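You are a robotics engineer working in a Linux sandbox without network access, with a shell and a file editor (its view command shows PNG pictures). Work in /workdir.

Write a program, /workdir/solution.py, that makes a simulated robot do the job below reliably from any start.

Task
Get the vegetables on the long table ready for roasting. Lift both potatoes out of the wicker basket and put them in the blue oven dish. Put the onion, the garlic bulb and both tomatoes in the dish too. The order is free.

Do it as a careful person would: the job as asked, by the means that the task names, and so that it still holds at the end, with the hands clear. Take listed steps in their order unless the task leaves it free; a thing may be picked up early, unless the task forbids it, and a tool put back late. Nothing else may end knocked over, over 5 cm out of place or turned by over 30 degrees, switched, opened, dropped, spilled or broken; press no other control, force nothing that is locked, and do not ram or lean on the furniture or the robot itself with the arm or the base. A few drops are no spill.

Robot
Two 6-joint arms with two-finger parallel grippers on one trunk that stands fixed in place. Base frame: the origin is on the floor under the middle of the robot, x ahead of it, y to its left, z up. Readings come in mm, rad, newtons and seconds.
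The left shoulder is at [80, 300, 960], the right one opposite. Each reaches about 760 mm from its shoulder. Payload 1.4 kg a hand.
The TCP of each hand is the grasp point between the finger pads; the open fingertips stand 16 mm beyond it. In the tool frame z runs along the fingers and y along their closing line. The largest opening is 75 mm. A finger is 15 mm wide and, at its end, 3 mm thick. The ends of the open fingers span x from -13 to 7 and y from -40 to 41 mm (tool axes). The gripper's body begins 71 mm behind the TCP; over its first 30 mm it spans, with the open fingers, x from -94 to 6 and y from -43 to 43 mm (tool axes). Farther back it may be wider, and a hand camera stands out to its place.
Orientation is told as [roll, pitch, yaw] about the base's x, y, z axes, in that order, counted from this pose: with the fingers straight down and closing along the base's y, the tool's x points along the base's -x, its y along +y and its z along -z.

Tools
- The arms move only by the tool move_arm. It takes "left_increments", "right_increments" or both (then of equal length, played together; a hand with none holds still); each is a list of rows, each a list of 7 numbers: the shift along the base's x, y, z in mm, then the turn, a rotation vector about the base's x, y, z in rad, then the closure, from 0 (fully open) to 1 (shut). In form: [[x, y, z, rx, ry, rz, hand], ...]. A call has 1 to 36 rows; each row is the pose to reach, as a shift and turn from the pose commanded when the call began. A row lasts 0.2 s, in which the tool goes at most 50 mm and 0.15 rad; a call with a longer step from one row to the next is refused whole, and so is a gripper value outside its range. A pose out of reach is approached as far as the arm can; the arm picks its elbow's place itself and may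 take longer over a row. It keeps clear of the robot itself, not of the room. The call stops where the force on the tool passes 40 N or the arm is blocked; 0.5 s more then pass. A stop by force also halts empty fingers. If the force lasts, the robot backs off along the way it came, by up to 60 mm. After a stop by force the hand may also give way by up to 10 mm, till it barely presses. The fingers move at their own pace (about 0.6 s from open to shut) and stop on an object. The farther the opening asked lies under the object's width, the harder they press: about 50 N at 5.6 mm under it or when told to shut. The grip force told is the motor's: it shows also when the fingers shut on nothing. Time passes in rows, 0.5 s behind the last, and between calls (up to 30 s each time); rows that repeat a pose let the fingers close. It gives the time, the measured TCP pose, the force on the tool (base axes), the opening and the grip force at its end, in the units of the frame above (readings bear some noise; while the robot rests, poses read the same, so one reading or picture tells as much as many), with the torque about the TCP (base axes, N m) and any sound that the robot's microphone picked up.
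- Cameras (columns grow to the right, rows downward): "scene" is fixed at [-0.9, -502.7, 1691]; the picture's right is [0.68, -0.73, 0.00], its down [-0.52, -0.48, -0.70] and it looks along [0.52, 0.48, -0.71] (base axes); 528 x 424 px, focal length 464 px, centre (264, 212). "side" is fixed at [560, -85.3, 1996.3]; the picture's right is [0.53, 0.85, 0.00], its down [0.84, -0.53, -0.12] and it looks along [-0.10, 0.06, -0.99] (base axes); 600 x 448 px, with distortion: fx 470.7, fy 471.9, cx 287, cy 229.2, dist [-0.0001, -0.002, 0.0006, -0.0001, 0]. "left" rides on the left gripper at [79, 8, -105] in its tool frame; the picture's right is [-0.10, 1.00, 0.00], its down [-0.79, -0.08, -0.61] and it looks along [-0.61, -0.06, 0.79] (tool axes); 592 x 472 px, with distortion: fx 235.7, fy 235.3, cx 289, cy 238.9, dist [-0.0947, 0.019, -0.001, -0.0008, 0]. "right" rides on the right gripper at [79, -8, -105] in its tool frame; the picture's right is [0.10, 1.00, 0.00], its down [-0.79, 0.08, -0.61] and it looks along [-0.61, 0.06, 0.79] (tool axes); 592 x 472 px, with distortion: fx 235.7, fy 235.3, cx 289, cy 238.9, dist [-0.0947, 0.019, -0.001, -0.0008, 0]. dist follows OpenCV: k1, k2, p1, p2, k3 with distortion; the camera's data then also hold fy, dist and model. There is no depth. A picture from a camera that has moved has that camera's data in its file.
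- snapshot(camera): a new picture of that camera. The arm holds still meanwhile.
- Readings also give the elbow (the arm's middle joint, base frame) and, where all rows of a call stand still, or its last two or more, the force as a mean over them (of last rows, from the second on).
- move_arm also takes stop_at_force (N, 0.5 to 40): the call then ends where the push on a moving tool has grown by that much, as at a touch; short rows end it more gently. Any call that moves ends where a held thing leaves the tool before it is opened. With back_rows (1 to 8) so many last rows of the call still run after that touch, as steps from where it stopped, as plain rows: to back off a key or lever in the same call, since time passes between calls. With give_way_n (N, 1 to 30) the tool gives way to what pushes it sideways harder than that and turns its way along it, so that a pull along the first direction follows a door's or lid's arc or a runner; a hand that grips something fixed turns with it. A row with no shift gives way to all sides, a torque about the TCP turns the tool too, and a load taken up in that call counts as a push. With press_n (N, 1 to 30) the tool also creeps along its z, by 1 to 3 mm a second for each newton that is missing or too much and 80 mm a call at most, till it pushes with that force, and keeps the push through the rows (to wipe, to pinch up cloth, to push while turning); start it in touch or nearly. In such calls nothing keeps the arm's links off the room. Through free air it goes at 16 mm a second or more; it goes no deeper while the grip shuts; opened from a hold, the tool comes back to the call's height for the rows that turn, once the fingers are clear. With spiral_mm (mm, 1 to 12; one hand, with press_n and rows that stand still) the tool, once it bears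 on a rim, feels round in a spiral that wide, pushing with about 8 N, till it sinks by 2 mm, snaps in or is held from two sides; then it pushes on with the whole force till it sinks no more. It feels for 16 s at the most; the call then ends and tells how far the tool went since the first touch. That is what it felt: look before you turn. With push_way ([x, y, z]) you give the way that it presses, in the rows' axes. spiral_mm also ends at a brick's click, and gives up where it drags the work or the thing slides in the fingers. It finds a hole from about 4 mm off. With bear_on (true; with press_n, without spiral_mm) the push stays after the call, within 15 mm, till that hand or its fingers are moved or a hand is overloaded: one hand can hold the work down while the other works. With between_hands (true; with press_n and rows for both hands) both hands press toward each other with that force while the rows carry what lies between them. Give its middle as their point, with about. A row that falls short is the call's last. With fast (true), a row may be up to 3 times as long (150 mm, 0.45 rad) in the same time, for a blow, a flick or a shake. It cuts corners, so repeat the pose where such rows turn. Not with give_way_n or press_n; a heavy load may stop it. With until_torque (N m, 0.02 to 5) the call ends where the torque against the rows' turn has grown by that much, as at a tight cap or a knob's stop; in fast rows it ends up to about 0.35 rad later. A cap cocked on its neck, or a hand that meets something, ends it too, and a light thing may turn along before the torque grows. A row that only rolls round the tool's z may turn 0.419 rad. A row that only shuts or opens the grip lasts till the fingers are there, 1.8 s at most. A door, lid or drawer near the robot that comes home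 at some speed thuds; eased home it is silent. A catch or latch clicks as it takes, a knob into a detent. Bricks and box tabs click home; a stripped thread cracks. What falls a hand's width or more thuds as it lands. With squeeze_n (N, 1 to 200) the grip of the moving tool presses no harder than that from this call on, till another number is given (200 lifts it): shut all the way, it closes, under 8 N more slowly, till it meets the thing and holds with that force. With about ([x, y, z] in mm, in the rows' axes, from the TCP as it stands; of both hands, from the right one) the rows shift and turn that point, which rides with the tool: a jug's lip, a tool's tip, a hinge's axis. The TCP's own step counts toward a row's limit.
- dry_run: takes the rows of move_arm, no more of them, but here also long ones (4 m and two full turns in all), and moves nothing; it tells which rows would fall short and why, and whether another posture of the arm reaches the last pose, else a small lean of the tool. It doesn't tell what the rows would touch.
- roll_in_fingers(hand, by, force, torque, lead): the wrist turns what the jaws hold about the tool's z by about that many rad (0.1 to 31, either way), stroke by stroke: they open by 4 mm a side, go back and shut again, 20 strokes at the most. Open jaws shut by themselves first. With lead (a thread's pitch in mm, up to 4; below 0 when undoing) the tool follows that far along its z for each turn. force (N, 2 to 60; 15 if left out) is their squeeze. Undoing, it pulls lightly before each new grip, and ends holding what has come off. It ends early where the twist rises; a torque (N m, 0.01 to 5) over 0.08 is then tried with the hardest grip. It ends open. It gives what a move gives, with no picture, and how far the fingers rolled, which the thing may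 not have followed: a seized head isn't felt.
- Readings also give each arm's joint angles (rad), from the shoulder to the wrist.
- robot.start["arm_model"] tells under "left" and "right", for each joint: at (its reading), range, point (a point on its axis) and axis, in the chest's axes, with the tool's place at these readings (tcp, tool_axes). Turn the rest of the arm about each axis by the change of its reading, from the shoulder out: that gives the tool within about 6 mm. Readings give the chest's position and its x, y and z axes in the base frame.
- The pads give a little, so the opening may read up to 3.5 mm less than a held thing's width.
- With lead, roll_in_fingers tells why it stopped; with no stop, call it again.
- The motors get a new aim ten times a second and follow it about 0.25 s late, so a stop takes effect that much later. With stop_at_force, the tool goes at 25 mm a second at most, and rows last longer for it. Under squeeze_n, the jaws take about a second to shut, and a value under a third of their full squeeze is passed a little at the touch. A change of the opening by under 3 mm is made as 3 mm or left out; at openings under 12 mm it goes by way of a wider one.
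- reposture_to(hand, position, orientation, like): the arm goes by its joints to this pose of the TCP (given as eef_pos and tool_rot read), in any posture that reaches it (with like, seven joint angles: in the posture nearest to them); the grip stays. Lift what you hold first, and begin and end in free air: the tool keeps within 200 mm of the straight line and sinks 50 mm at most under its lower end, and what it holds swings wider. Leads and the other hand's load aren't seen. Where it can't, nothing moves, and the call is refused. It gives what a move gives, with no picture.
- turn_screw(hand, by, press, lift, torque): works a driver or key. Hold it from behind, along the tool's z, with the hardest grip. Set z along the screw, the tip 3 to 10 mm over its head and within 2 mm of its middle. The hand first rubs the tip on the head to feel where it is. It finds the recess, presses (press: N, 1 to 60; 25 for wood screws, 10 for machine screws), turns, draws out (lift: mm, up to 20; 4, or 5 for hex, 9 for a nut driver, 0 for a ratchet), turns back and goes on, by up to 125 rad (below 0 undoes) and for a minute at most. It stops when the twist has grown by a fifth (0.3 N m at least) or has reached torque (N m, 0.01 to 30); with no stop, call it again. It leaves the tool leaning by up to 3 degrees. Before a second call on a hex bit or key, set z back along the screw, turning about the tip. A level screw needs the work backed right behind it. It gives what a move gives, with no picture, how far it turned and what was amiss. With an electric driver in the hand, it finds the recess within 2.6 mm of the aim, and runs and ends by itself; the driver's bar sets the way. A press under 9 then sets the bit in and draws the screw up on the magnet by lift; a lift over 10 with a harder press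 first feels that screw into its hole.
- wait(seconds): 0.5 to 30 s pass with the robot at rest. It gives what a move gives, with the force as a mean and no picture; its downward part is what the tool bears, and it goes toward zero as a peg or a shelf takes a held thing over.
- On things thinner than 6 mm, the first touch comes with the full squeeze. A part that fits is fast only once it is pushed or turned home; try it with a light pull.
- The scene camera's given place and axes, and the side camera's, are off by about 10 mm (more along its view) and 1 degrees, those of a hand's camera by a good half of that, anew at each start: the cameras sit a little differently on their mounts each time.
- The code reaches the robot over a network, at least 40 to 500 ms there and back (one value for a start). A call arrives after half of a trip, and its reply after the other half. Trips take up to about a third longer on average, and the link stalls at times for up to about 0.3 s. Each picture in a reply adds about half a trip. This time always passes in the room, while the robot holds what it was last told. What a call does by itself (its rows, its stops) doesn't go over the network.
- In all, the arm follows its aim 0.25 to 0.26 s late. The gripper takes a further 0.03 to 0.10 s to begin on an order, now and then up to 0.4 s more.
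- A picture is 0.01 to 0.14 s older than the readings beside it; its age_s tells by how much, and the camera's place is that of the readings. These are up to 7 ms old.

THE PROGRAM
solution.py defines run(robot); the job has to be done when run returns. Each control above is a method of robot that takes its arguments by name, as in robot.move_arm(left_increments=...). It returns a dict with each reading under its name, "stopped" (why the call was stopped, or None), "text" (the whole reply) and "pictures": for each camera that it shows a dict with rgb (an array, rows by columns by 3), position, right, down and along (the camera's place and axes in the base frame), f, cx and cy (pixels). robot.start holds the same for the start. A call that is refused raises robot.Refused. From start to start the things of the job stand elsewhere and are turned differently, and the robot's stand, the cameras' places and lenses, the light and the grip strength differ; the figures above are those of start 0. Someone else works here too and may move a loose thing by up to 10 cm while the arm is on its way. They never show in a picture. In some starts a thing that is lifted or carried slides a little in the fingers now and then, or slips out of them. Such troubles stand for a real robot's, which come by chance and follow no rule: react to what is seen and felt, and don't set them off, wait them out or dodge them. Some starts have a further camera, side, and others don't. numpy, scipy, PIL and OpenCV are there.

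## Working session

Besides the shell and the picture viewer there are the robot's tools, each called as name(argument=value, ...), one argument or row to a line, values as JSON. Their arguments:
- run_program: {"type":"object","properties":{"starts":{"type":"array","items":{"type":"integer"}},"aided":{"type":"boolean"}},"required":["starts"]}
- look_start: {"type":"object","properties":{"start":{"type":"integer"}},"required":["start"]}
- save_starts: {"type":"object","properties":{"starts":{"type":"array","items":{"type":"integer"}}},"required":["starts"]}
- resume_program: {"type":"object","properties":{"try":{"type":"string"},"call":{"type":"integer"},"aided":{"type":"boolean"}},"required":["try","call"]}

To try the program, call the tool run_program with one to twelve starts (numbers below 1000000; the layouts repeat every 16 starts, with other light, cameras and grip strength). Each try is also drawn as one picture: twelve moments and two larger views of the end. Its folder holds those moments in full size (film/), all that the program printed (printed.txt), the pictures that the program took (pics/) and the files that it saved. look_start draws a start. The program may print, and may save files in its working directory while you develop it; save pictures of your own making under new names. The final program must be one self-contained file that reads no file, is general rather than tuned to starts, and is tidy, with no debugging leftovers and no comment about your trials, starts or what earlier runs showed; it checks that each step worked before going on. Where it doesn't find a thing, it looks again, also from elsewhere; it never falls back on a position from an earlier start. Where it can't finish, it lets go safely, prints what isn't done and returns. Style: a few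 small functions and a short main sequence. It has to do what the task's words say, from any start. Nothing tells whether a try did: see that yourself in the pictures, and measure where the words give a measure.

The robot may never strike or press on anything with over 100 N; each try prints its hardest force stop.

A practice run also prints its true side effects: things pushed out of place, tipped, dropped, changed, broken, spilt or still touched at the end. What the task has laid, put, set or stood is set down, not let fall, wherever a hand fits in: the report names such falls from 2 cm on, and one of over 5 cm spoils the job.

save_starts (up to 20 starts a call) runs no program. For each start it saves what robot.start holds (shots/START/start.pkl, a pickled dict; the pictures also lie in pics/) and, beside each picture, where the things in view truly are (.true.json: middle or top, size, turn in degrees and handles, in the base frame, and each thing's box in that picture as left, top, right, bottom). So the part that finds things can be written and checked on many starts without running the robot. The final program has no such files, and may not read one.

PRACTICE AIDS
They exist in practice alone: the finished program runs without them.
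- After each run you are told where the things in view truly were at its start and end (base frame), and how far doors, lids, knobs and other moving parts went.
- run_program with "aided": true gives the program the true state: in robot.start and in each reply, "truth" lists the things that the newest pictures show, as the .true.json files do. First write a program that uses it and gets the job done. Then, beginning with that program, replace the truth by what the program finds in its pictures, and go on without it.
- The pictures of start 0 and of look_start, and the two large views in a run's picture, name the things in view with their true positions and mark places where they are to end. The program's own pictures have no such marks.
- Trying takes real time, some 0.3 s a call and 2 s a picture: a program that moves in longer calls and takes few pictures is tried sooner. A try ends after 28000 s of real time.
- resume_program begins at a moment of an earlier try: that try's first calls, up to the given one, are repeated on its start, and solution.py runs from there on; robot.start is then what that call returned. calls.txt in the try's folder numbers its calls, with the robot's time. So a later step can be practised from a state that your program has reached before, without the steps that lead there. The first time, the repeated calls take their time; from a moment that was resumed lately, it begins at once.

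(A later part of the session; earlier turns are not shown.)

run_program(
  starts=[5,7,15,17,19,21,23,24,26,28,29,30],
  aided=true,
)

```text
start 5: the program ran to its end; ended at 160 s after 86 calls; force stops 0; side effects: none; picture: runs/013_start5/film.png
truly, at the start (base frame, mm): potato middle [608.0, -249.0, 933.0], turned 176.0 degrees; oven dish middle [590.0, 20.0, 935.0], turned -90.0 degrees; potato middle [611.0, -312.0, 934.0], turned 177.0 degrees; onion middle [650.0, 270.0, 932.0], turned 180.0 degrees; garlic bulb middle [530.0, 270.0, 925.0], turned 180.0 degrees; tomato middle [564.0, 384.0, 928.0], turned 123.0 degrees; tomato middle [519.0, 478.0, 928.0], turned 99.0 degrees; fruit basket middle [610.0, -280.0, 948.0], turned 180.0 degrees
truly, at the end (base frame, mm): potato middle [556.0, 56.0, 933.0], turned -155.0 degrees; oven dish middle [590.0, 20.0, 935.0], turned -90.0 degrees; potato middle [566.0, -41.0, 933.0], turned -175.0 degrees; onion middle [650.0, 270.0, 932.0], turned 180.0 degrees; garlic bulb middle [530.0, 270.0, 925.0], turned 180.0 degrees; tomato middle [564.0, 384.0, 928.0], turned 123.0 degrees; tomato middle [519.0, 478.0, 928.0], turned 99.0 degrees; fruit basket middle [610.0, -281.0, 948.0], turned -180.0 degrees
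All six vegetables are in the dish.

start 7: the program ran to its end; ended at 187 s after 95 calls; force stops 0; side effects: none; picture: runs/013_start7/film.png
truly, at the start (base frame, mm): potato middle [558.0, -349.0, 933.0], turned 176.0 degrees; oven dish middle [540.0, -80.0, 935.0], turned -90.0 degrees; potato middle [561.0, -412.0, 934.0], turned 177.0 degrees; onion middle [600.0, 170.0, 932.0], turned 180.0 degrees; garlic bulb middle [480.0, 170.0, 925.0], turned 180.0 degrees; tomato middle [600.0, 280.0, 928.0], turned -180.0 degrees; tomato middle [493.0, 331.0, 928.0], turned -63.0 degrees; fruit basket middle [560.0, -380.0, 948.0], turned 180.0 degrees
truly, at the end (base frame, mm): potato middle [584.0, -113.0, 933.0], turned -176.0 degrees; oven dish middle [540.0, -80.0, 935.0], turned -90.0 degrees; potato middle [567.0, -18.0, 931.0], turned -140.0 degrees; onion middle [600.0, 170.0, 932.0], turned 180.0 degrees; garlic bulb middle [480.0, 170.0, 925.0], turned 180.0 degrees; tomato middle [600.0, 280.0, 928.0], turned -180.0 degrees; tomato middle [493.0, 331.0, 928.0], turned -63.0 degrees; fruit basket middle [562.0, -390.0, 948.0], turned 180.0 degrees; kiwi middle [787.0, -169.0, 1025.0], turned -43.0 degrees
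All six vegetables are in the dish.

start 15: the program ran to its end; ended at 166 s after 86 calls; force stops 0; side effects: none; picture: runs/013_start15/film.png
truly, at the start (base frame, mm): potato middle [558.0, -299.0, 933.0], turned 176.0 degrees; oven dish middle [540.0, -30.0, 935.0], turned -90.0 degrees; potato middle [561.0, -362.0, 934.0], turned 177.0 degrees; onion middle [600.0, 220.0, 932.0], turned 180.0 degrees; garlic bulb middle [480.0, 220.0, 925.0], turned 180.0 degrees; tomato middle [540.0, 313.0, 928.0], turned -1.0 degrees; tomato middle [487.0, 447.0, 928.0], turned -145.0 degrees; fruit basket middle [560.0, -330.0, 948.0], turned 180.0 degrees
truly, at the end (base frame, mm): potato middle [570.0, -33.0, 933.0], turned -171.0 degrees; oven dish middle [540.0, -30.0, 935.0], turned -90.0 degrees; potato middle [569.0, -113.0, 933.0], turned -153.0 degrees; onion middle [600.0, 220.0, 932.0], turned 180.0 degrees; garlic bulb middle [480.0, 220.0, 925.0], turned 180.0 degrees; tomato middle [540.0, 313.0, 928.0], turned -1.0 degrees; tomato middle [487.0, 447.0, 928.0], turned -145.0 degrees; fruit basket middle [560.0, -332.0, 948.0], turned 179.0 degrees
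All six vegetables are in the dish.

start 17: the program did not end by itself; ended at 23 s after 16 calls; force stops 0; side effects: none; picture: runs/013_start17/film.png
truly, at the start (base frame, mm): potato middle [508.0, -299.0, 933.0], turned 176.0 degrees; oven dish middle [490.0, -30.0, 935.0], turned -90.0 degrees; potato middle [511.0, -362.0, 934.0], turned 177.0 degrees; onion middle [550.0, 220.0, 932.0], turned 180.0 degrees; garlic bulb middle [430.0, 220.0, 925.0], turned 180.0 degrees; tomato middle [448.0, 416.0, 928.0], turned -173.0 degrees; tomato middle [485.0, 318.0, 928.0], turned 124.0 degrees; fruit basket middle [510.0, -330.0, 948.0], turned 180.0 degrees
truly, at the end (base frame, mm): potato middle [508.0, -299.0, 933.0], turned 176.0 degrees; oven dish middle [490.0, -30.0, 935.0], turned -90.0 degrees; potato middle [511.0, -362.0, 934.0], turned 177.0 degrees; onion middle [550.0, 220.0, 932.0], turned 180.0 degrees; garlic bulb middle [430.0, 220.0, 925.0], turned 180.0 degrees; tomato middle [448.0, 416.0, 928.0], turned -173.0 degrees; tomato middle [485.0, 318.0, 928.0], turned 124.0 degrees; fruit basket middle [510.0, -330.0, 948.0], turned 180.0 degrees; kiwi middle [737.0, -119.0, 1025.0], turned -43.0 degrees; apple middle [722.0, -67.0, 1007.0], turned -73.0 degrees

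start 19: the program did not end by itself; ended at 22 s after 16 calls; force stops 0; side effects: none; picture: runs/013_start19/film.png
truly, at the start (base frame, mm): potato middle [508.0, -299.0, 933.0], turned 176.0 degrees; oven dish middle [490.0, -30.0, 935.0], turned -90.0 degrees; potato middle [511.0, -362.0, 934.0], turned 177.0 degrees; onion middle [550.0, 220.0, 932.0], turned 180.0 degrees; garlic bulb middle [430.0, 220.0, 925.0], turned 180.0 degrees; tomato middle [499.0, 416.0, 928.0], turned -129.0 degrees; tomato middle [430.0, 299.0, 928.0], turned 158.0 degrees; fruit basket middle [510.0, -330.0, 948.0], turned 180.0 degrees
truly, at the end (base frame, mm): potato middle [508.0, -299.0, 933.0], turned 176.0 degrees; oven dish middle [490.0, -30.0, 935.0], turned -90.0 degrees; potato middle [511.0, -362.0, 934.0], turned 177.0 degrees; onion middle [550.0, 220.0, 932.0], turned 180.0 degrees; garlic bulb middle [430.0, 220.0, 925.0], turned 180.0 degrees; tomato middle [499.0, 416.0, 928.0], turned -129.0 degrees; tomato middle [430.0, 299.0, 928.0], turned 158.0 degrees; fruit basket middle [510.0, -330.0, 948.0], turned 180.0 degrees; kiwi middle [737.0, -119.0, 1025.0], turned -43.0 degrees; apple middle [722.0, -67.0, 1007.0], turned -73.0 degrees

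start 21: the program did not end by itself; ended at 26 s after 17 calls; force stops 0; side effects: none; picture: runs/013_start21/film.png
truly, at the start (base frame, mm): potato middle [608.0, -249.0, 933.0], turned 176.0 degrees; oven dish middle [590.0, 20.0, 935.0], turned -90.0 degrees; potato middle [611.0, -312.0, 934.0], turned 177.0 degrees; onion middle [650.0, 270.0, 932.0], turned 180.0 degrees; garlic bulb middle [530.0, 270.0, 925.0], turned 180.0 degrees; tomato middle [564.0, 384.0, 928.0], turned 123.0 degrees; tomato middle [519.0, 478.0, 928.0], turned 99.0 degrees; fruit basket middle [610.0, -280.0, 948.0], turned 180.0 degrees
truly, at the end (base frame, mm): potato middle [608.0, -249.0, 933.0], turned 176.0 degrees; oven dish middle [590.0, 20.0, 935.0], turned -90.0 degrees; potato middle [611.0, -312.0, 934.0], turned 177.0 degrees; onion middle [650.0, 270.0, 932.0], turned 180.0 degrees; garlic bulb middle [530.0, 270.0, 925.0], turned 180.0 degrees; tomato middle [564.0, 384.0, 928.0], turned 123.0 degrees; tomato middle [519.0, 478.0, 928.0], turned 99.0 degrees; fruit basket middle [610.0, -280.0, 948.0], turned 180.0 degrees

start 23: the program ran to its end; ended at 166 s after 84 calls; force stops 0; side effects: none; picture: runs/013_start23/film.png
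truly, at the start (base frame, mm): potato middle [558.0, -349.0, 933.0], turned 176.0 degrees; oven dish middle [540.0, -80.0, 935.0], turned -90.0 degrees; potato middle [561.0, -412.0, 934.0], turned 177.0 degrees; onion middle [600.0, 170.0, 932.0], turned 180.0 degrees; garlic bulb middle [480.0, 170.0, 925.0], turned 180.0 degrees; tomato middle [600.0, 280.0, 928.0], turned -180.0 degrees; tomato middle [493.0, 331.0, 928.0], turned -63.0 degrees; fruit basket middle [560.0, -380.0, 948.0], turned 180.0 degrees
truly, at the end (base frame, mm): potato middle [580.0, -81.0, 933.0], turned -172.0 degrees; oven dish middle [540.0, -80.0, 935.0], turned -90.0 degrees; potato middle [540.0, -36.0, 933.0], turned -145.0 degrees; onion middle [600.0, 170.0, 932.0], turned 180.0 degrees; garlic bulb middle [480.0, 170.0, 925.0], turned 180.0 degrees; tomato middle [600.0, 280.0, 928.0], turned -180.0 degrees; tomato middle [493.0, 331.0, 928.0], turned -63.0 degrees; fruit basket middle [564.0, -384.0, 948.0], turned 173.0 degrees; kiwi middle [787.0, -169.0, 1025.0], turned -43.0 degrees; apple middle [772.0, -117.0, 1007.0], turned -73.0 degrees
All six vegetables are in the dish.

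start 24: the program ran to its end; ended at 161 s after 84 calls; force stops 0; side effects: none; picture: runs/013_start24/film.png
truly, at the start (base frame, mm): potato middle [508.0, -299.0, 933.0], turned 176.0 degrees; oven dish middle [490.0, -30.0, 935.0], turned -90.0 degrees; potato middle [511.0, -362.0, 934.0], turned 177.0 degrees; onion middle [550.0, 220.0, 932.0], turned 180.0 degrees; garlic bulb middle [430.0, 220.0, 925.0], turned 180.0 degrees; tomato middle [550.0, 330.0, 928.0], turned -180.0 degrees; tomato middle [417.0, 340.0, 928.0], turned -130.0 degrees; fruit basket middle [510.0, -330.0, 948.0], turned 180.0 degrees
truly, at the end (base frame, mm): potato middle [492.0, 14.0, 933.0], turned -175.0 degrees; oven dish middle [490.0, -30.0, 935.0], turned -90.0 degrees; potato middle [528.0, -69.0, 933.0], turned -147.0 degrees; onion middle [550.0, 220.0, 932.0], turned 180.0 degrees; garlic bulb middle [430.0, 220.0, 925.0], turned 180.0 degrees; tomato middle [550.0, 330.0, 928.0], turned -180.0 degrees; tomato middle [417.0, 340.0, 928.0], turned -130.0 degrees; fruit basket middle [509.0, -327.0, 948.0], turned 179.0 degrees; kiwi middle [737.0, -119.0, 1025.0], turned -43.0 degrees; apple middle [722.0, -67.0, 1007.0], turned -73.0 degrees
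All six vegetables are in the dish.

start 26: the program ran to its end; ended at 187 s after 87 calls; force stops 0; side effects: none; picture: runs/013_start26/film.png
truly, at the start (base frame, mm): potato middle [558.0, -249.0, 933.0], turned 176.0 degrees; oven dish middle [540.0, 20.0, 935.0], turned -90.0 degrees; potato middle [561.0, -312.0, 934.0], turned 177.0 degrees; onion middle [600.0, 270.0, 932.0], turned 180.0 degrees; garlic bulb middle [480.0, 270.0, 925.0], turned 180.0 degrees; tomato middle [511.0, 480.0, 928.0], turned 95.0 degrees; tomato middle [500.0, 394.0, 928.0], turned -109.0 degrees; fruit basket middle [560.0, -280.0, 948.0], turned 180.0 degrees
truly, at the end (base frame, mm): potato middle [489.0, 76.0, 933.0], turned -153.0 degrees; oven dish middle [540.0, 20.0, 935.0], turned -90.0 degrees; potato middle [526.0, 5.0, 933.0], turned -139.0 degrees; onion middle [600.0, 270.0, 932.0], turned 180.0 degrees; garlic bulb middle [480.0, 270.0, 925.0], turned 180.0 degrees; tomato middle [511.0, 480.0, 928.0], turned 95.0 degrees; tomato middle [500.0, 394.0, 928.0], turned -109.0 degrees; fruit basket middle [558.0, -278.0, 948.0], turned 177.0 degrees
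All six vegetables are in the dish.

start 28: the program ran to its end; ended at 179 s after 90 calls; force stops 0; side effects: none; picture: runs/013_start28/film.png
truly, at the start (base frame, mm): potato middle [558.0, -299.0, 933.0], turned 176.0 degrees; oven dish middle [540.0, -30.0, 935.0], turned -90.0 degrees; potato middle [561.0, -362.0, 934.0], turned 177.0 degrees; onion middle [600.0, 220.0, 932.0], turned 180.0 degrees; garlic bulb middle [480.0, 220.0, 925.0], turned 180.0 degrees; tomato middle [600.0, 330.0, 928.0], turned -180.0 degrees; tomato middle [494.0, 401.0, 928.0], turned 138.0 degrees; fruit basket middle [560.0, -330.0, 948.0], turned 180.0 degrees
truly, at the end (base frame, mm): potato middle [556.0, -52.0, 933.0], turned -174.0 degrees; oven dish middle [540.0, -30.0, 935.0], turned -90.0 degrees; potato middle [510.0, 40.0, 933.0], turned -124.0 degrees; onion middle [600.0, 220.0, 932.0], turned 180.0 degrees; garlic bulb middle [480.0, 220.0, 925.0], turned 180.0 degrees; tomato middle [600.0, 330.0, 928.0], turned -180.0 degrees; tomato middle [494.0, 401.0, 928.0], turned 138.0 degrees; fruit basket middle [563.0, -335.0, 948.0], turned 175.0 degrees
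All six vegetables are in the dish.

start 29: the program ran to its end; ended at 162 s after 85 calls; force stops 0; side effects: none; picture: runs/013_start29/film.png
truly, at the start (base frame, mm): potato middle [558.0, -299.0, 933.0], turned 176.0 degrees; oven dish middle [540.0, -30.0, 935.0], turned -90.0 degrees; potato middle [561.0, -362.0, 934.0], turned 177.0 degrees; onion middle [600.0, 220.0, 932.0], turned 180.0 degrees; garlic bulb middle [480.0, 220.0, 925.0], turned 180.0 degrees; tomato middle [533.0, 358.0, 928.0], turned 103.0 degrees; tomato middle [416.0, 446.0, 928.0], turned 104.0 degrees; fruit basket middle [560.0, -330.0, 948.0], turned 180.0 degrees
truly, at the end (base frame, mm): potato middle [558.0, -11.0, 933.0], turned -175.0 degrees; oven dish middle [540.0, -30.0, 935.0], turned -90.0 degrees; potato middle [494.0, 48.0, 933.0], turned -136.0 degrees; onion middle [600.0, 220.0, 932.0], turned 180.0 degrees; garlic bulb middle [480.0, 220.0, 925.0], turned 180.0 degrees; tomato middle [533.0, 358.0, 928.0], turned 103.0 degrees; tomato middle [416.0, 446.0, 928.0], turned 104.0 degrees; fruit basket middle [557.0, -331.0, 948.0], turned -180.0 degrees
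All six vegetables are in the dish.

start 30: the program ran to its end; ended at 174 s after 86 calls; force stops 0; side effects: none; picture: runs/013_start30/film.png
truly, at the start (base frame, mm): potato middle [558.0, -349.0, 933.0], turned 176.0 degrees; oven dish middle [540.0, -80.0, 935.0], turned -90.0 degrees; potato middle [561.0, -412.0, 934.0], turned 177.0 degrees; onion middle [600.0, 170.0, 932.0], turned 180.0 degrees; garlic bulb middle [480.0, 170.0, 925.0], turned 180.0 degrees; tomato middle [504.0, 369.0, 928.0], turned -136.0 degrees; tomato middle [487.0, 242.0, 928.0], turned 70.0 degrees; fruit basket middle [560.0, -380.0, 948.0], turned 180.0 degrees
truly, at the end (base frame, mm): potato middle [542.0, 4.0, 933.0], turned 178.0 degrees; oven dish middle [540.0, -80.0, 935.0], turned -90.0 degrees; potato middle [551.0, -51.0, 933.0], turned -142.0 degrees; onion middle [600.0, 170.0, 932.0], turned 180.0 degrees; garlic bulb middle [480.0, 170.0, 925.0], turned 180.0 degrees; tomato middle [504.0, 369.0, 928.0], turned -136.0 degrees; tomato middle [487.0, 242.0, 928.0], turned 70.0 degrees; fruit basket middle [560.0, -382.0, 948.0], turned 177.0 degrees; kiwi middle [787.0, -169.0, 1025.0], turned -43.0 degrees
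All six vegetables are in the dish.
```

```bash
cd /workdir; ls; ls runs | tail -15; for s in 17 19 21; do echo == $s; ls runs/013_start$s; cat runs/013_start$s/printed.txt | tail -20; tail -5 runs/013_start$s/calls.txt | cut -c1-300; done
```

```text
aided1.py
aided2.py
aided3.py
aided4.py
base.py
cams.pkl
col.pkl
data.py
dev.py
final.py
final_v1.py
only_potatoes.py
pics
plan0.py
runs
see.py
shim.py
shots
solution.py
start0
t1.py
t10.py
t11.py
t12.py
t13.py
t14.py
t15.py
t16.py
t17.py
t18.py
t19.py
t2.py
t20.py
t21.py
t22.py
t23.py
t24.py
t25.py
t26.py
t27.py
t28.py
t29.py
t3.py
t30.py
t31.pkl
t31.py
t32.py
t33.py
t34.py
t35.py
t36.py
t37.py
t38.py
t39.py
t4.py
t40.py
t41.py
t42.py
t43.py
t44.pkl
t44.py
t5.py
t6.py
t7.py
t8.py
t9.py
tools.py
v
veg0.pkl
veg1.pkl
ves0.pkl
ves1.pkl
vis0.py
012_start22
012_start5
012_start7
013_start15
013_start17
013_start19
013_start21
013_start23
013_start24
013_start26
013_start28
013_start29
013_start30
013_start5
013_start7
== 17
calls.txt
film
film.png
pics
printed.txt
solution.py
12 19.5 s move_arm
13 20.8 s wait
14 21.0 s snapshot
15 22.9 s wait
16 23.0 s snapshot
== 19
calls.txt
film
film.png
pics
printed.txt
solution.py
12 18.6 s move_arm
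13 19.8 s wait
14 19.8 s snapshot
15 21.8 s wait
16 21.8 s snapshot
== 21
calls.txt
film
film.png
pics
printed.txt
solution.py
13 21.7 s move_arm
14 23.1 s wait
15 23.3 s snapshot
16 25.6 s wait
17 25.8 s snapshot
```

```bash
cd /workdir; cat final.py | sed -n 1,400p
```

```text
"""Puts the potatoes, the onion, the garlic bulb and the tomatoes into the oven dish.

Things are found by fitting their outlines to the edges and colours that the hand cameras see.
Each vegetable is looked at again on the way to it, gripped, and set down on a free spot of the dish.
Lengths are in mm in the base frame; a pose is [x, y, z, yaw, tilt about x, tilt about y, scale].
"""
from collections import Counter, namedtuple
from dataclasses import dataclass

import cv2
import numpy as np
from numpy.linalg import norm
from scipy.spatial.transform import Rotation

# A colour is a middle and a spread of (redness, yellowness), both in logarithms of channel ratios.
Vegetable = namedtuple("Vegetable", "radii colour spread opening squeeze")
Vessel = namedtuple("Vessel", "half corner height depth wall handle colour spread")
VEGETABLES = {
    "potato": Vegetable((35, 23, 20.5), (0.06, 0.56), (0.06, 0.15), 65, 25),
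    "onion": Vegetable((30, 30, 27), (0.12, 0.40), (0.07, 0.07), 75, 25),
    "garlic": Vegetable((26, 21, 15), (0.05, 0.09), (0.07, 0.08), 75, 25),
    "tomato": Vegetable((28, 28, 21), (0.78, 0.43), (0.3, 0.2), 75, 12),
}
VESSELS = {
    "dish": Vessel((148.5, 107.5), 30, 60, 54, ((0, 45, 54), (2, 18, 26)), 27, (-0.2, -0.75), (0.4, 0.4)),
    "basket": Vessel((104, 104), 104, 87, 80, ((0, 39, 66, 80), (4, 16, 31, 48)), 0, (0.2, 0.8), (0.25, 0.3)),
}
WANTED = Counter(potato=2, onion=1, garlic=1, tomato=2)
TABLE, CARRY_HEIGHT = 905.0, 1060.0
LIT_PART = 5.0  # how far above its middle the lit part of a potato in the basket is centred
SURE_VEGETABLE, SURE_VESSEL = 0.57, 0.6
LOOKOUTS = np.array([(520, 430), (520, 230), (520, -230), (520, -430), (480, 40), (480, -40), (480, 620), (480, -620)])

UP, LEVEL = np.array([0.0, 0.0, 1.0]), np.array([1.0, 1.0, 0.0])
UNTILTED = np.array([1, 1, 1, 1, 0, 0, 1])
RING = np.array([(np.cos(angle), np.sin(angle), 0) for angle in np.arange(32) * np.pi / 16])
FINGERS_DOWN = np.diag([-1.0, 1.0, -1.0])
FULL_OPENING, EMPTY_GRIP = 75.0, 25.0
PAD = np.array([-5.0, 0.0, 1.0])
CAMERA = np.array([79.0, 0.0, -105.0])
FINGER_OUTLINE = np.array([(3.5, 60, -41), (3.7, 44.1, -2.3), (3.7, 41.7, 13.7), (3.7, 37.5, 14),
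                           (-8.4, 37.5, 13.7), (-44.6, 37.5, -36)])


# Geometry

def unit(vector):
    return vector / norm(vector, axis=-1, keepdims=True)


def spin(vector):
    return Rotation.from_rotvec(vector).as_matrix()


def turn_between(first, second):
    return Rotation.from_matrix(second @ first.T).as_rotvec()


def tool_axes(angles):
    return Rotation.from_euler("XYZ", angles).as_matrix() @ FINGERS_DOWN


def tool_angles(axes):
    """Two leans and the wrist's roll; changing these evenly keeps the wrist within its range."""
    return Rotation.from_matrix(axes @ FINGERS_DOWN).as_euler("XYZ")


def attitude(poses):
    return Rotation.from_euler("zxy", poses[..., 3:6]).as_matrix()


def grid(*axes):
    return np.stack(np.meshgrid(*axes, indexing="ij"), -1).reshape(-1, len(axes)).astype(float)


def polyline(corners, count):
    corners = np.array(corners, float)
    length = np.r_[0, np.cumsum(norm(np.diff(corners, axis=0), axis=1))]
    return np.stack([np.interp(np.linspace(0, length[-1], count), length, column) for column in corners.T], -1)


def outlines(eye, kind, poses):
    """The rim of a vessel, or the silhouette of a vegetable as seen from the eye, for each pose."""
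    axes, centres = attitude(poses), poses[..., None, :3]
    if kind in VESSELS:
        vessel, way = VESSELS[kind], RING @ spin(0.1 * UP)
        rim = vessel.corner * way + np.sign(way) * np.r_[np.subtract(vessel.half, vessel.corner), 0]
        return centres + polyline(np.r_[rim, rim[:1]], 65)[:-1] @ axes.swapaxes(-1, -2)
    radii = VEGETABLES[kind].radii * poses[..., None, 6:]
    sight = (eye - centres) @ axes / radii
    far = norm(sight, axis=-1, keepdims=True)
    side = unit(np.cross(sight, (0.01, 0.02, 1)))
    ring = (RING[:, :1] * side + RING[:, 1:2] * np.cross(sight / far, side)) * np.sqrt(np.maximum(1 - far**-2, 0.01))
    return centres + (sight / far**2 + ring) * radii @ axes.swapaxes(-1, -2)


@dataclass(eq=False)
class Thing:
    """A vegetable, placed by its middle, or a vessel, placed by the middle of its rim."""
    kind: str
    pose: np.ndarray
    score: float = 0.0

    @property
    def centre(self):
        return self.pose[:3]

    def local(self, points):
        return (points - self.centre) @ attitude(self.pose)

    def beyond_rim(self, points):
        vessel = VESSELS[self.kind]
        out = abs(self.local(points)[..., :2]) - vessel.half + vessel.corner
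        return norm(np.maximum(out, 0), axis=-1) + np.minimum(out.max(-1), 0) - vessel.corner

    def floor(self, step):
        """Points on a vessel's floor on which a vegetable can lie."""
        steps = np.arange(-150 // step, 150 // step + 1) * step
        points = self.centre + grid(steps, steps, [-VESSELS[self.kind].depth]) @ attitude(self.pose).T
        return points[self.beyond_rim(points) < -30]

    def hides(self, eye, points):
        low, high = self.local(points)[..., 2:], self.local(eye)[2]
        crossing = points + np.clip(low / (low - high), 0, 1) * (eye - points)
        return (self.beyond_rim(points) < 0) != (self.beyond_rim(crossing) < 0)

    def gap(self, points):
        """How far the points are from the thing's surface; below zero inside it."""
        local = self.local(points)
        if self.kind in VEGETABLES:
            return norm(local, axis=-1) * (1 - 1 / (1e-6 + norm(local / VEGETABLES[self.kind].radii, axis=-1)))
        vessel, beyond, depth = VESSELS[self.kind], self.beyond_rim(points), -local[..., 2]
        inside = np.minimum(-beyond - np.interp(depth, *vessel.wall), vessel.depth - depth + 3)
        outside = beyond - 3 - vessel.handle * (abs(local[..., 1]) < 0.65 * vessel.half[1])
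        return np.maximum(np.maximum(inside, outside), -depth - 3)


# Seeing

class View:
    """One picture of a hand camera, with the place that it was taken from."""

    def __init__(self, picture, shift=0.0):
        self.picture, self.eye, self.maps = picture, picture["position"] + shift, {}
        self.axes = np.array([picture["right"], picture["down"], picture["along"]])

    def log_colours(self, blur):
        return np.log(cv2.GaussianBlur(self.picture["rgb"].astype(np.float32), (0, 0), blur) + 12)

    def edges(self, blur):
        """Each pixel's edge direction as a doubled angle, as long as the edge stands out from its surroundings."""
        if blur not in self.maps:
            tone = self.log_colours(blur) @ np.float32([[1 / 3, 2, 0], [1 / 3, -2, 1.5], [1 / 3, 0, -1.5]])
            slope = (cv2.Sobel(tone, -1, 1, 0) + 1j * cv2.Sobel(tone, -1, 0, 1)) * blur / 8
            power = (abs(slope) ** 2).sum(2)
            edges = (slope**2).sum(2) / (power / 2 + cv2.GaussianBlur(power, (0, 0), 3 * blur) + 0.015**2)
            self.maps[blur] = np.dstack([edges.real, edges.imag]).astype(np.float32)
        return self.maps[blur]

    def likeness(self, kind):
        if kind not in self.maps:
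            model = (VEGETABLES | VESSELS)[kind]
            colour = self.log_colours(1) @ np.float32([[1, 0], [-1.55, 1], [0.55, -1]])
            self.maps[kind] = np.exp(-norm((colour - model.colour) / model.spread, axis=2) ** 2 / 2).astype(np.float32)
        return self.maps[kind]

    def pixels(self, points):
        """Where points show in the picture, as column + 1j * row."""
        lens = self.picture
        k1, k2, p1, p2, k3 = lens.get("dist", np.zeros(5))
        x, y, z = np.moveaxis((points - self.eye) @ self.axes.T, -1, 0)
        x, y = (x, y) / np.maximum(z, np.hypot(x, y) / 2.5)
        r = x * x + y * y
        gain = 1 + r * (k1 + r * (k2 + r * k3))
        x, y = x * gain + 2 * p1 * x * y + p2 * (r + 2 * x * x), y * gain + 2 * p2 * x * y + p1 * (r + 2 * y * y)
        return lens["cx"] + lens["f"] * x + 1j * (lens["cy"] + lens.get("fy", lens["f"]) * y)

    def sample(self, image, pixels):
        rows = pixels.reshape(-1, pixels.shape[-1])
        parts = [cv2.remap(image, part.real.astype(np.float32), part.imag.astype(np.float32), cv2.INTER_LINEAR)
                 for part in np.array_split(rows, 1 + len(rows) // 30000)]
        return np.concatenate(parts).reshape(pixels.shape + image.shape[2:])

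    def trace(self, points):
        """The pixels of outlines and their normals."""
        pixels = self.pixels(points)
        step = np.gradient(pixels, axis=-1)
        return pixels, 1j * step / (abs(step) + 1e-9)

    def match(self, pixels, normals, blur):
        edges = self.sample(self.edges(blur), pixels)
        return ((edges[..., 0] + 1j * edges[..., 1]) * normals.conj() ** 2).real

    def refine(self, outline, guesses, sigma, widths, seen=1.0):
        """Draws each guess's outline onto the edges in ever narrower bands; sigma is the guesses' uncertainty."""
        poses, steps = guesses, np.linspace(-3, 3, 19)
        for width in widths:
            pixels, normals = self.trace(outline(poses))
            across = normals[..., None]
            match = self.match(pixels[..., None] + across * steps * width / 3, across, max(1, width // 3))
            match *= np.exp(-steps**2 / 27)
            offset, weight = steps[match.argmax(-1)], np.clip(match.max(-1) * seen - 0.2, 0, 1) ** 2
            nudged = np.stack([self.pixels(outline(poses + nudge)) for nudge in np.diag(sigma) / 100], 1)
            slopes = ((nudged - pixels[:, None]) * normals[:, None].conj()).real * 300 / width
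            change, strain = np.zeros_like(poses), (poses - guesses) / sigma
            for _ in range(5):
                pull = slopes * (weight / (1 + (offset - np.einsum("nk,nkm->nm", change, slopes)) ** 2))[:, None]
                stiffness = pull @ slopes.swapaxes(1, 2) + np.eye(len(sigma))
                change = np.linalg.solve(stiffness, pull @ offset[..., None] - strain[..., None])[..., 0]
            poses = poses + change * sigma
        return poses


def peaks(poses, scores, apart, count):
    """The best poses that differ by at least so much in x, y, z or yaw."""
    chosen = []
    while len(chosen) < count and len(poses):
        chosen.append(poses[scores.argmax()])
        others = (abs(poses - chosen[-1])[:, :4] > apart).any(1)
        poses, scores = poses[others], scores[others]
    return np.array(chosen)


def vessel_scores(view, kind, poses, blur):
    """Edges along the rim, and the right colour on the dish's handles or inside the basket."""
    marks = grid((-165, -155, 155, 165), range(-40, 41, 20), [-3]) if kind == "dish" else 70 * RING
    colour = view.sample(view.likeness(kind), view.pixels(poses[:, None, :3] + marks @ attitude(poses).swapaxes(1, 2)))
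    return view.match(*view.trace(outlines(view.eye, kind, poses)), blur).mean(1) + 0.3 * colour.mean(1)


def find_vessel(view, kind, around, span, yaw=None):
    xs, ys = (np.arange(middle - half, middle + half, 14) for middle, half in zip(around, span))
    yaws = [0] if kind == "basket" else np.arange(0, np.pi, 0.13) if yaw is None else yaw + np.arange(-4, 5) * 0.13
    poses = grid(xs, ys, TABLE + VESSELS[kind].height + np.arange(-30, 31, 15), yaws, [0], [0], [1])
    poses = peaks(poses, vessel_scores(view, kind, poses, 4), (15, 15, 1, 0.15), 150)
    sigma = np.array([25, 25, 15, 0.1 if kind == "dish" else 1e-3, 0.05, 0.05, 1e-3])
    for _ in range(2):
        poses = view.refine(lambda p: outlines(view.eye, kind, p), poses, sigma, (15, 9, 9, 5, 5, 3))
        scores = vessel_scores(view, kind, poses, 1)
        best = poses[scores.argmax()]
        poses = np.r_[[best], np.r_[best[:4], 0, 0, 1] + np.random.default_rng(0).normal(0, 0.6 * sigma, (100, 7))]
    return Thing(kind, best, scores.max())


def in_sight(view, points, vessels):
    return ~np.any([vessel.hides(view.eye, points) for vessel in vessels], 0)


def vegetable_scores(view, kind, poses, vessels, blur):
    """Edges along the silhouette, and the right colour inside it but not around it."""
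    points = outlines(view.eye, kind, poses)
    pixels, normals = view.trace(points)
    middle = pixels.mean(1, keepdims=True)
    core, skin, halo = (view.sample(view.likeness(kind), middle + size * (pixels - middle)) for size in (0.35, 0.75, 1.3))
    seen = in_sight(view, points, vessels)
    colour = np.minimum(((0.4 * core + 0.6 * skin) * seen).mean(1), 0.3 * seen.mean(1))
    return ((view.match(pixels, normals, blur) - 0.2 * halo) * seen).mean(1) + colour


def fit_vegetable(view, kind, spots, vessels, yaw=None):
    """The likeliest places of one kind of vegetable on the spots. With a known yaw, a lopsided one may seem tilted."""
    long, wide, high = VEGETABLES[kind].radii
    if yaw is None:
        tilt, turns = 1e-3, grid(np.arange(6 if long > wide else 1) * np.pi / 6, [0], [0], [1])
    else:
        tilt, turns = 0.2, [(yaw, -pitch * np.sin(yaw), pitch * np.cos(yaw), 1) for pitch in (-0.4, 0, 0.4)]
    poses = np.c_[np.tile(spots + high * UP, (len(turns), 1)), np.repeat(turns, len(spots), 0)]
    blur = 1 if norm(spots.mean(0) - view.eye) > 220 else 2
    poses = peaks(poses, vegetable_scores(view, kind, poses, vessels, 2 * blur), (10, 10, 10, 0.6), 60)
    sigma = np.array([15, 15, 4 if kind == "potato" else 10, 0.25 if long > wide else 1e-3, tilt, tilt, 0.025])
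    seen = in_sight(view, outlines(view.eye, kind, poses), vessels)
    poses = view.refine(lambda p: outlines(view.eye, kind, p), poses, sigma, (6 * blur, 4 * blur, 3 * blur), seen)
    scores = vegetable_scores(view, kind, poses, vessels, blur)
    return [Thing(kind, pose * UNTILTED, score) for pose, score in zip(poses, scores)]


def find_vegetables(view, counts, spots, vessels, sure=SURE_VEGETABLE, known=()):
    """Adds the surest vegetables to the known ones, up to the given count of each kind."""
    found = list(known)
    options = [thing for kind in counts for thing in fit_vegetable(view, kind, spots, vessels)]
    for thing in sorted(options, key=lambda option: -option.score):
        apart = all(norm((thing.centre - other.centre)[:2]) > 36 for other in found)
        if thing.score > sure and apart and kinds(found)[thing.kind] < counts[thing.kind]:
            found.append(thing)
    return found


def kinds(things):
    return Counter(thing.kind for thing in things)


# Moving

class Arm:
    """One arm. It keeps the commanded pose (aim) beside the measured one, since the soft joints trail it."""

    def __init__(self, robot, side):
        self.robot, self.side, self.opening, self.mount = robot, side, FULL_OPENING, np.zeros(3)
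        self.sign = 1 if side == "left" else -1
        self.shoulder = np.array([60.0, 300.0 * self.sign, 960.0])
        self.read(robot.start)
        self.aim, self.aim_axes = self.position, self.axes

    def read(self, reply):
        self.position = np.array(reply[f"{self.side}_eef_pos"], float)
        self.axes = Rotation.from_euler("xyz", reply[f"{self.side}_tool_rot"]).as_matrix() @ FINGERS_DOWN
        self.width, self.stopped = reply[f"{self.side}_grip_width"], reply["stopped"]

    def holds(self):
        return self.opening == 0 and self.width > EMPTY_GRIP

    def reaches(self, position, axes, spare=0.0):
        """Whether the links are long enough for a pose and the wrist bends far enough."""
        wrist = position + axes @ np.array([-44.0, 0.0, -166.3]) - self.shoulder
        radius = norm(wrist[..., :2], axis=-1)
        lean = np.arctan2((axes[..., :2, 2] * wrist[..., :2]).sum(-1) / radius, -axes[..., 2, 2])
        out, up = radius - 20 - 74 * np.sin(lean), wrist[..., 2] + 74 * np.cos(lean)
        span = np.hypot(out, up)
        forearm = np.arctan2(out, up) + np.arccos(np.clip((span**2 + 252**2 - 264**2) / (2 * 252 * span), -1, 1))
        return (span < 511 - spare) & (lean + forearm > 1.43 + spare / 200)

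    def leaned(self, position, axes):
        """The axes, leaned outward by as little as brings the position within reach."""
        hinge = unit(np.cross(position - self.shoulder, UP))
        options = spin(np.radians(np.arange(0, 70, 0.5))[:, None] * hinge) @ axes
        return options[self.reaches(position, options).argmax()]

    def stances(self, point, angles):
        """Tool axes over a point for (outward lean, sideways lean, roll) in degrees."""
        heading = spin(np.arctan2(*(point - self.shoulder)[1::-1]) * UP)
        return heading @ Rotation.from_euler("YXZ", np.multiply(angles, (-1, 1, 1)), degrees=True).as_matrix() @ FINGERS_DOWN

    def send(self, poses, **options):
        """Plays rows of position and tool angles."""
        closure = 1 - self.opening / FULL_OPENING
        rows = [np.r_[pose[:3] - self.aim, turn_between(self.aim_axes, tool_axes(pose[3:])), closure].tolist() for pose in poses]
        reply = self.robot.move_arm(**{f"{self.side}_increments": rows}, **options)
        self.read(reply)
        self.stopped = self.stopped or "out of reach" in reply["text"]
        self.aim, self.aim_axes = (self.position, self.axes) if self.stopped else (poses[-1][:3], tool_axes(poses[-1][3:]))

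    def glide(self, position, axes, pace=40.0):
        """Commands a straight move that starts and ends gently, at up to pace mm a row."""
        path = np.linspace(np.r_[self.aim, tool_angles(self.aim_axes)], np.r_[position, tool_angles(axes)], 30)
        for pose in path[1:]:
            pose[3:] = tool_angles(self.leaned(pose[:3], tool_axes(pose[3:])))
        effort = np.r_[0, np.cumsum(norm(np.diff(path, axis=0) / np.repeat((pace, 0.105), 3), axis=1))]
        count = int(effort[-1]) + 5
        speed = np.minimum(np.minimum(np.arange(count), np.arange(count)[::-1]) + 0.5, 4)
        marks = np.cumsum(speed) / speed.sum() * effort[-1]
        poses = np.stack([np.interp(marks, effort, column) for column in path.T], -1)
        for part in np.array_split(poses, 1 + count // 30):
            self.send(part)
            if self.stopped:
                break

    def move(self, position, axes=None, tolerance=20.0, pace=40.0):
        """Goes to a pose and makes up for the joints' lag, within bounds; false if the arm was stopped."""
        axes = self.leaned(position, self.aim_axes if axes is None else axes)
        for _ in range(3):
            near = norm(position - self.position) < 40
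            lag = np.clip(self.aim - self.position, (-10, -10, -12), (10, 10, 20)) * near
            self.glide(position + lag, axes, pace)
            if self.stopped or norm(position - self.position) < tolerance:
                break
        return not self.stopped

    def grip(self, opening, squeeze=12):
        self.opening = opening
        self.send([np.r_[self.aim, tool_angles(self.aim_axes)]] * 2, squeeze_n=squeeze)

    def rise(self):
        return self.move(np.r_[self.aim[:2], max(self.aim[2], CARRY_HEIGHT)])

    def park(self):
        home = np.array([380.0, self.shoulder[1], 1150.0])
        if norm(home - self.aim) > 40:
            self.move(home, FINGERS_DOWN)

    def look(self):
        """A picture, taken once the arm has come to rest."""
        for _ in range(6):
            before = self.position
            self.read(self.robot.wait(seconds=0.7))
            if norm(self.position - before) < 0.4:
                break
        return View(self.robot.snapshot(camera=self.side)["pictures"][self.side], self.axes @ self.mount)

    def peer(self, point, side=1):
        """A steep look at a point, with the wrist rolled so that the fingers stand beside it in the picture."""
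        point, roll = np.r_[point[:2], TABLE + 25], side * self.sign
        axes = self.stances(point, grid(range(0, 60, 2), [-12 * roll], [105 * roll]))
        positions = point - axes @ (CAMERA + 335 * np.array([-0.34, 0, 0.94]))
        steepest = self.reaches(positions, axes, 10).argmax()
        self.opening = FULL_OPENING
        self.move(positions[steepest], axes[steepest], 30)
        return self.look()

    def calibrate(self):
        """Finds where the camera sits against the fingers, whose edges stay put while the background changes."""
```

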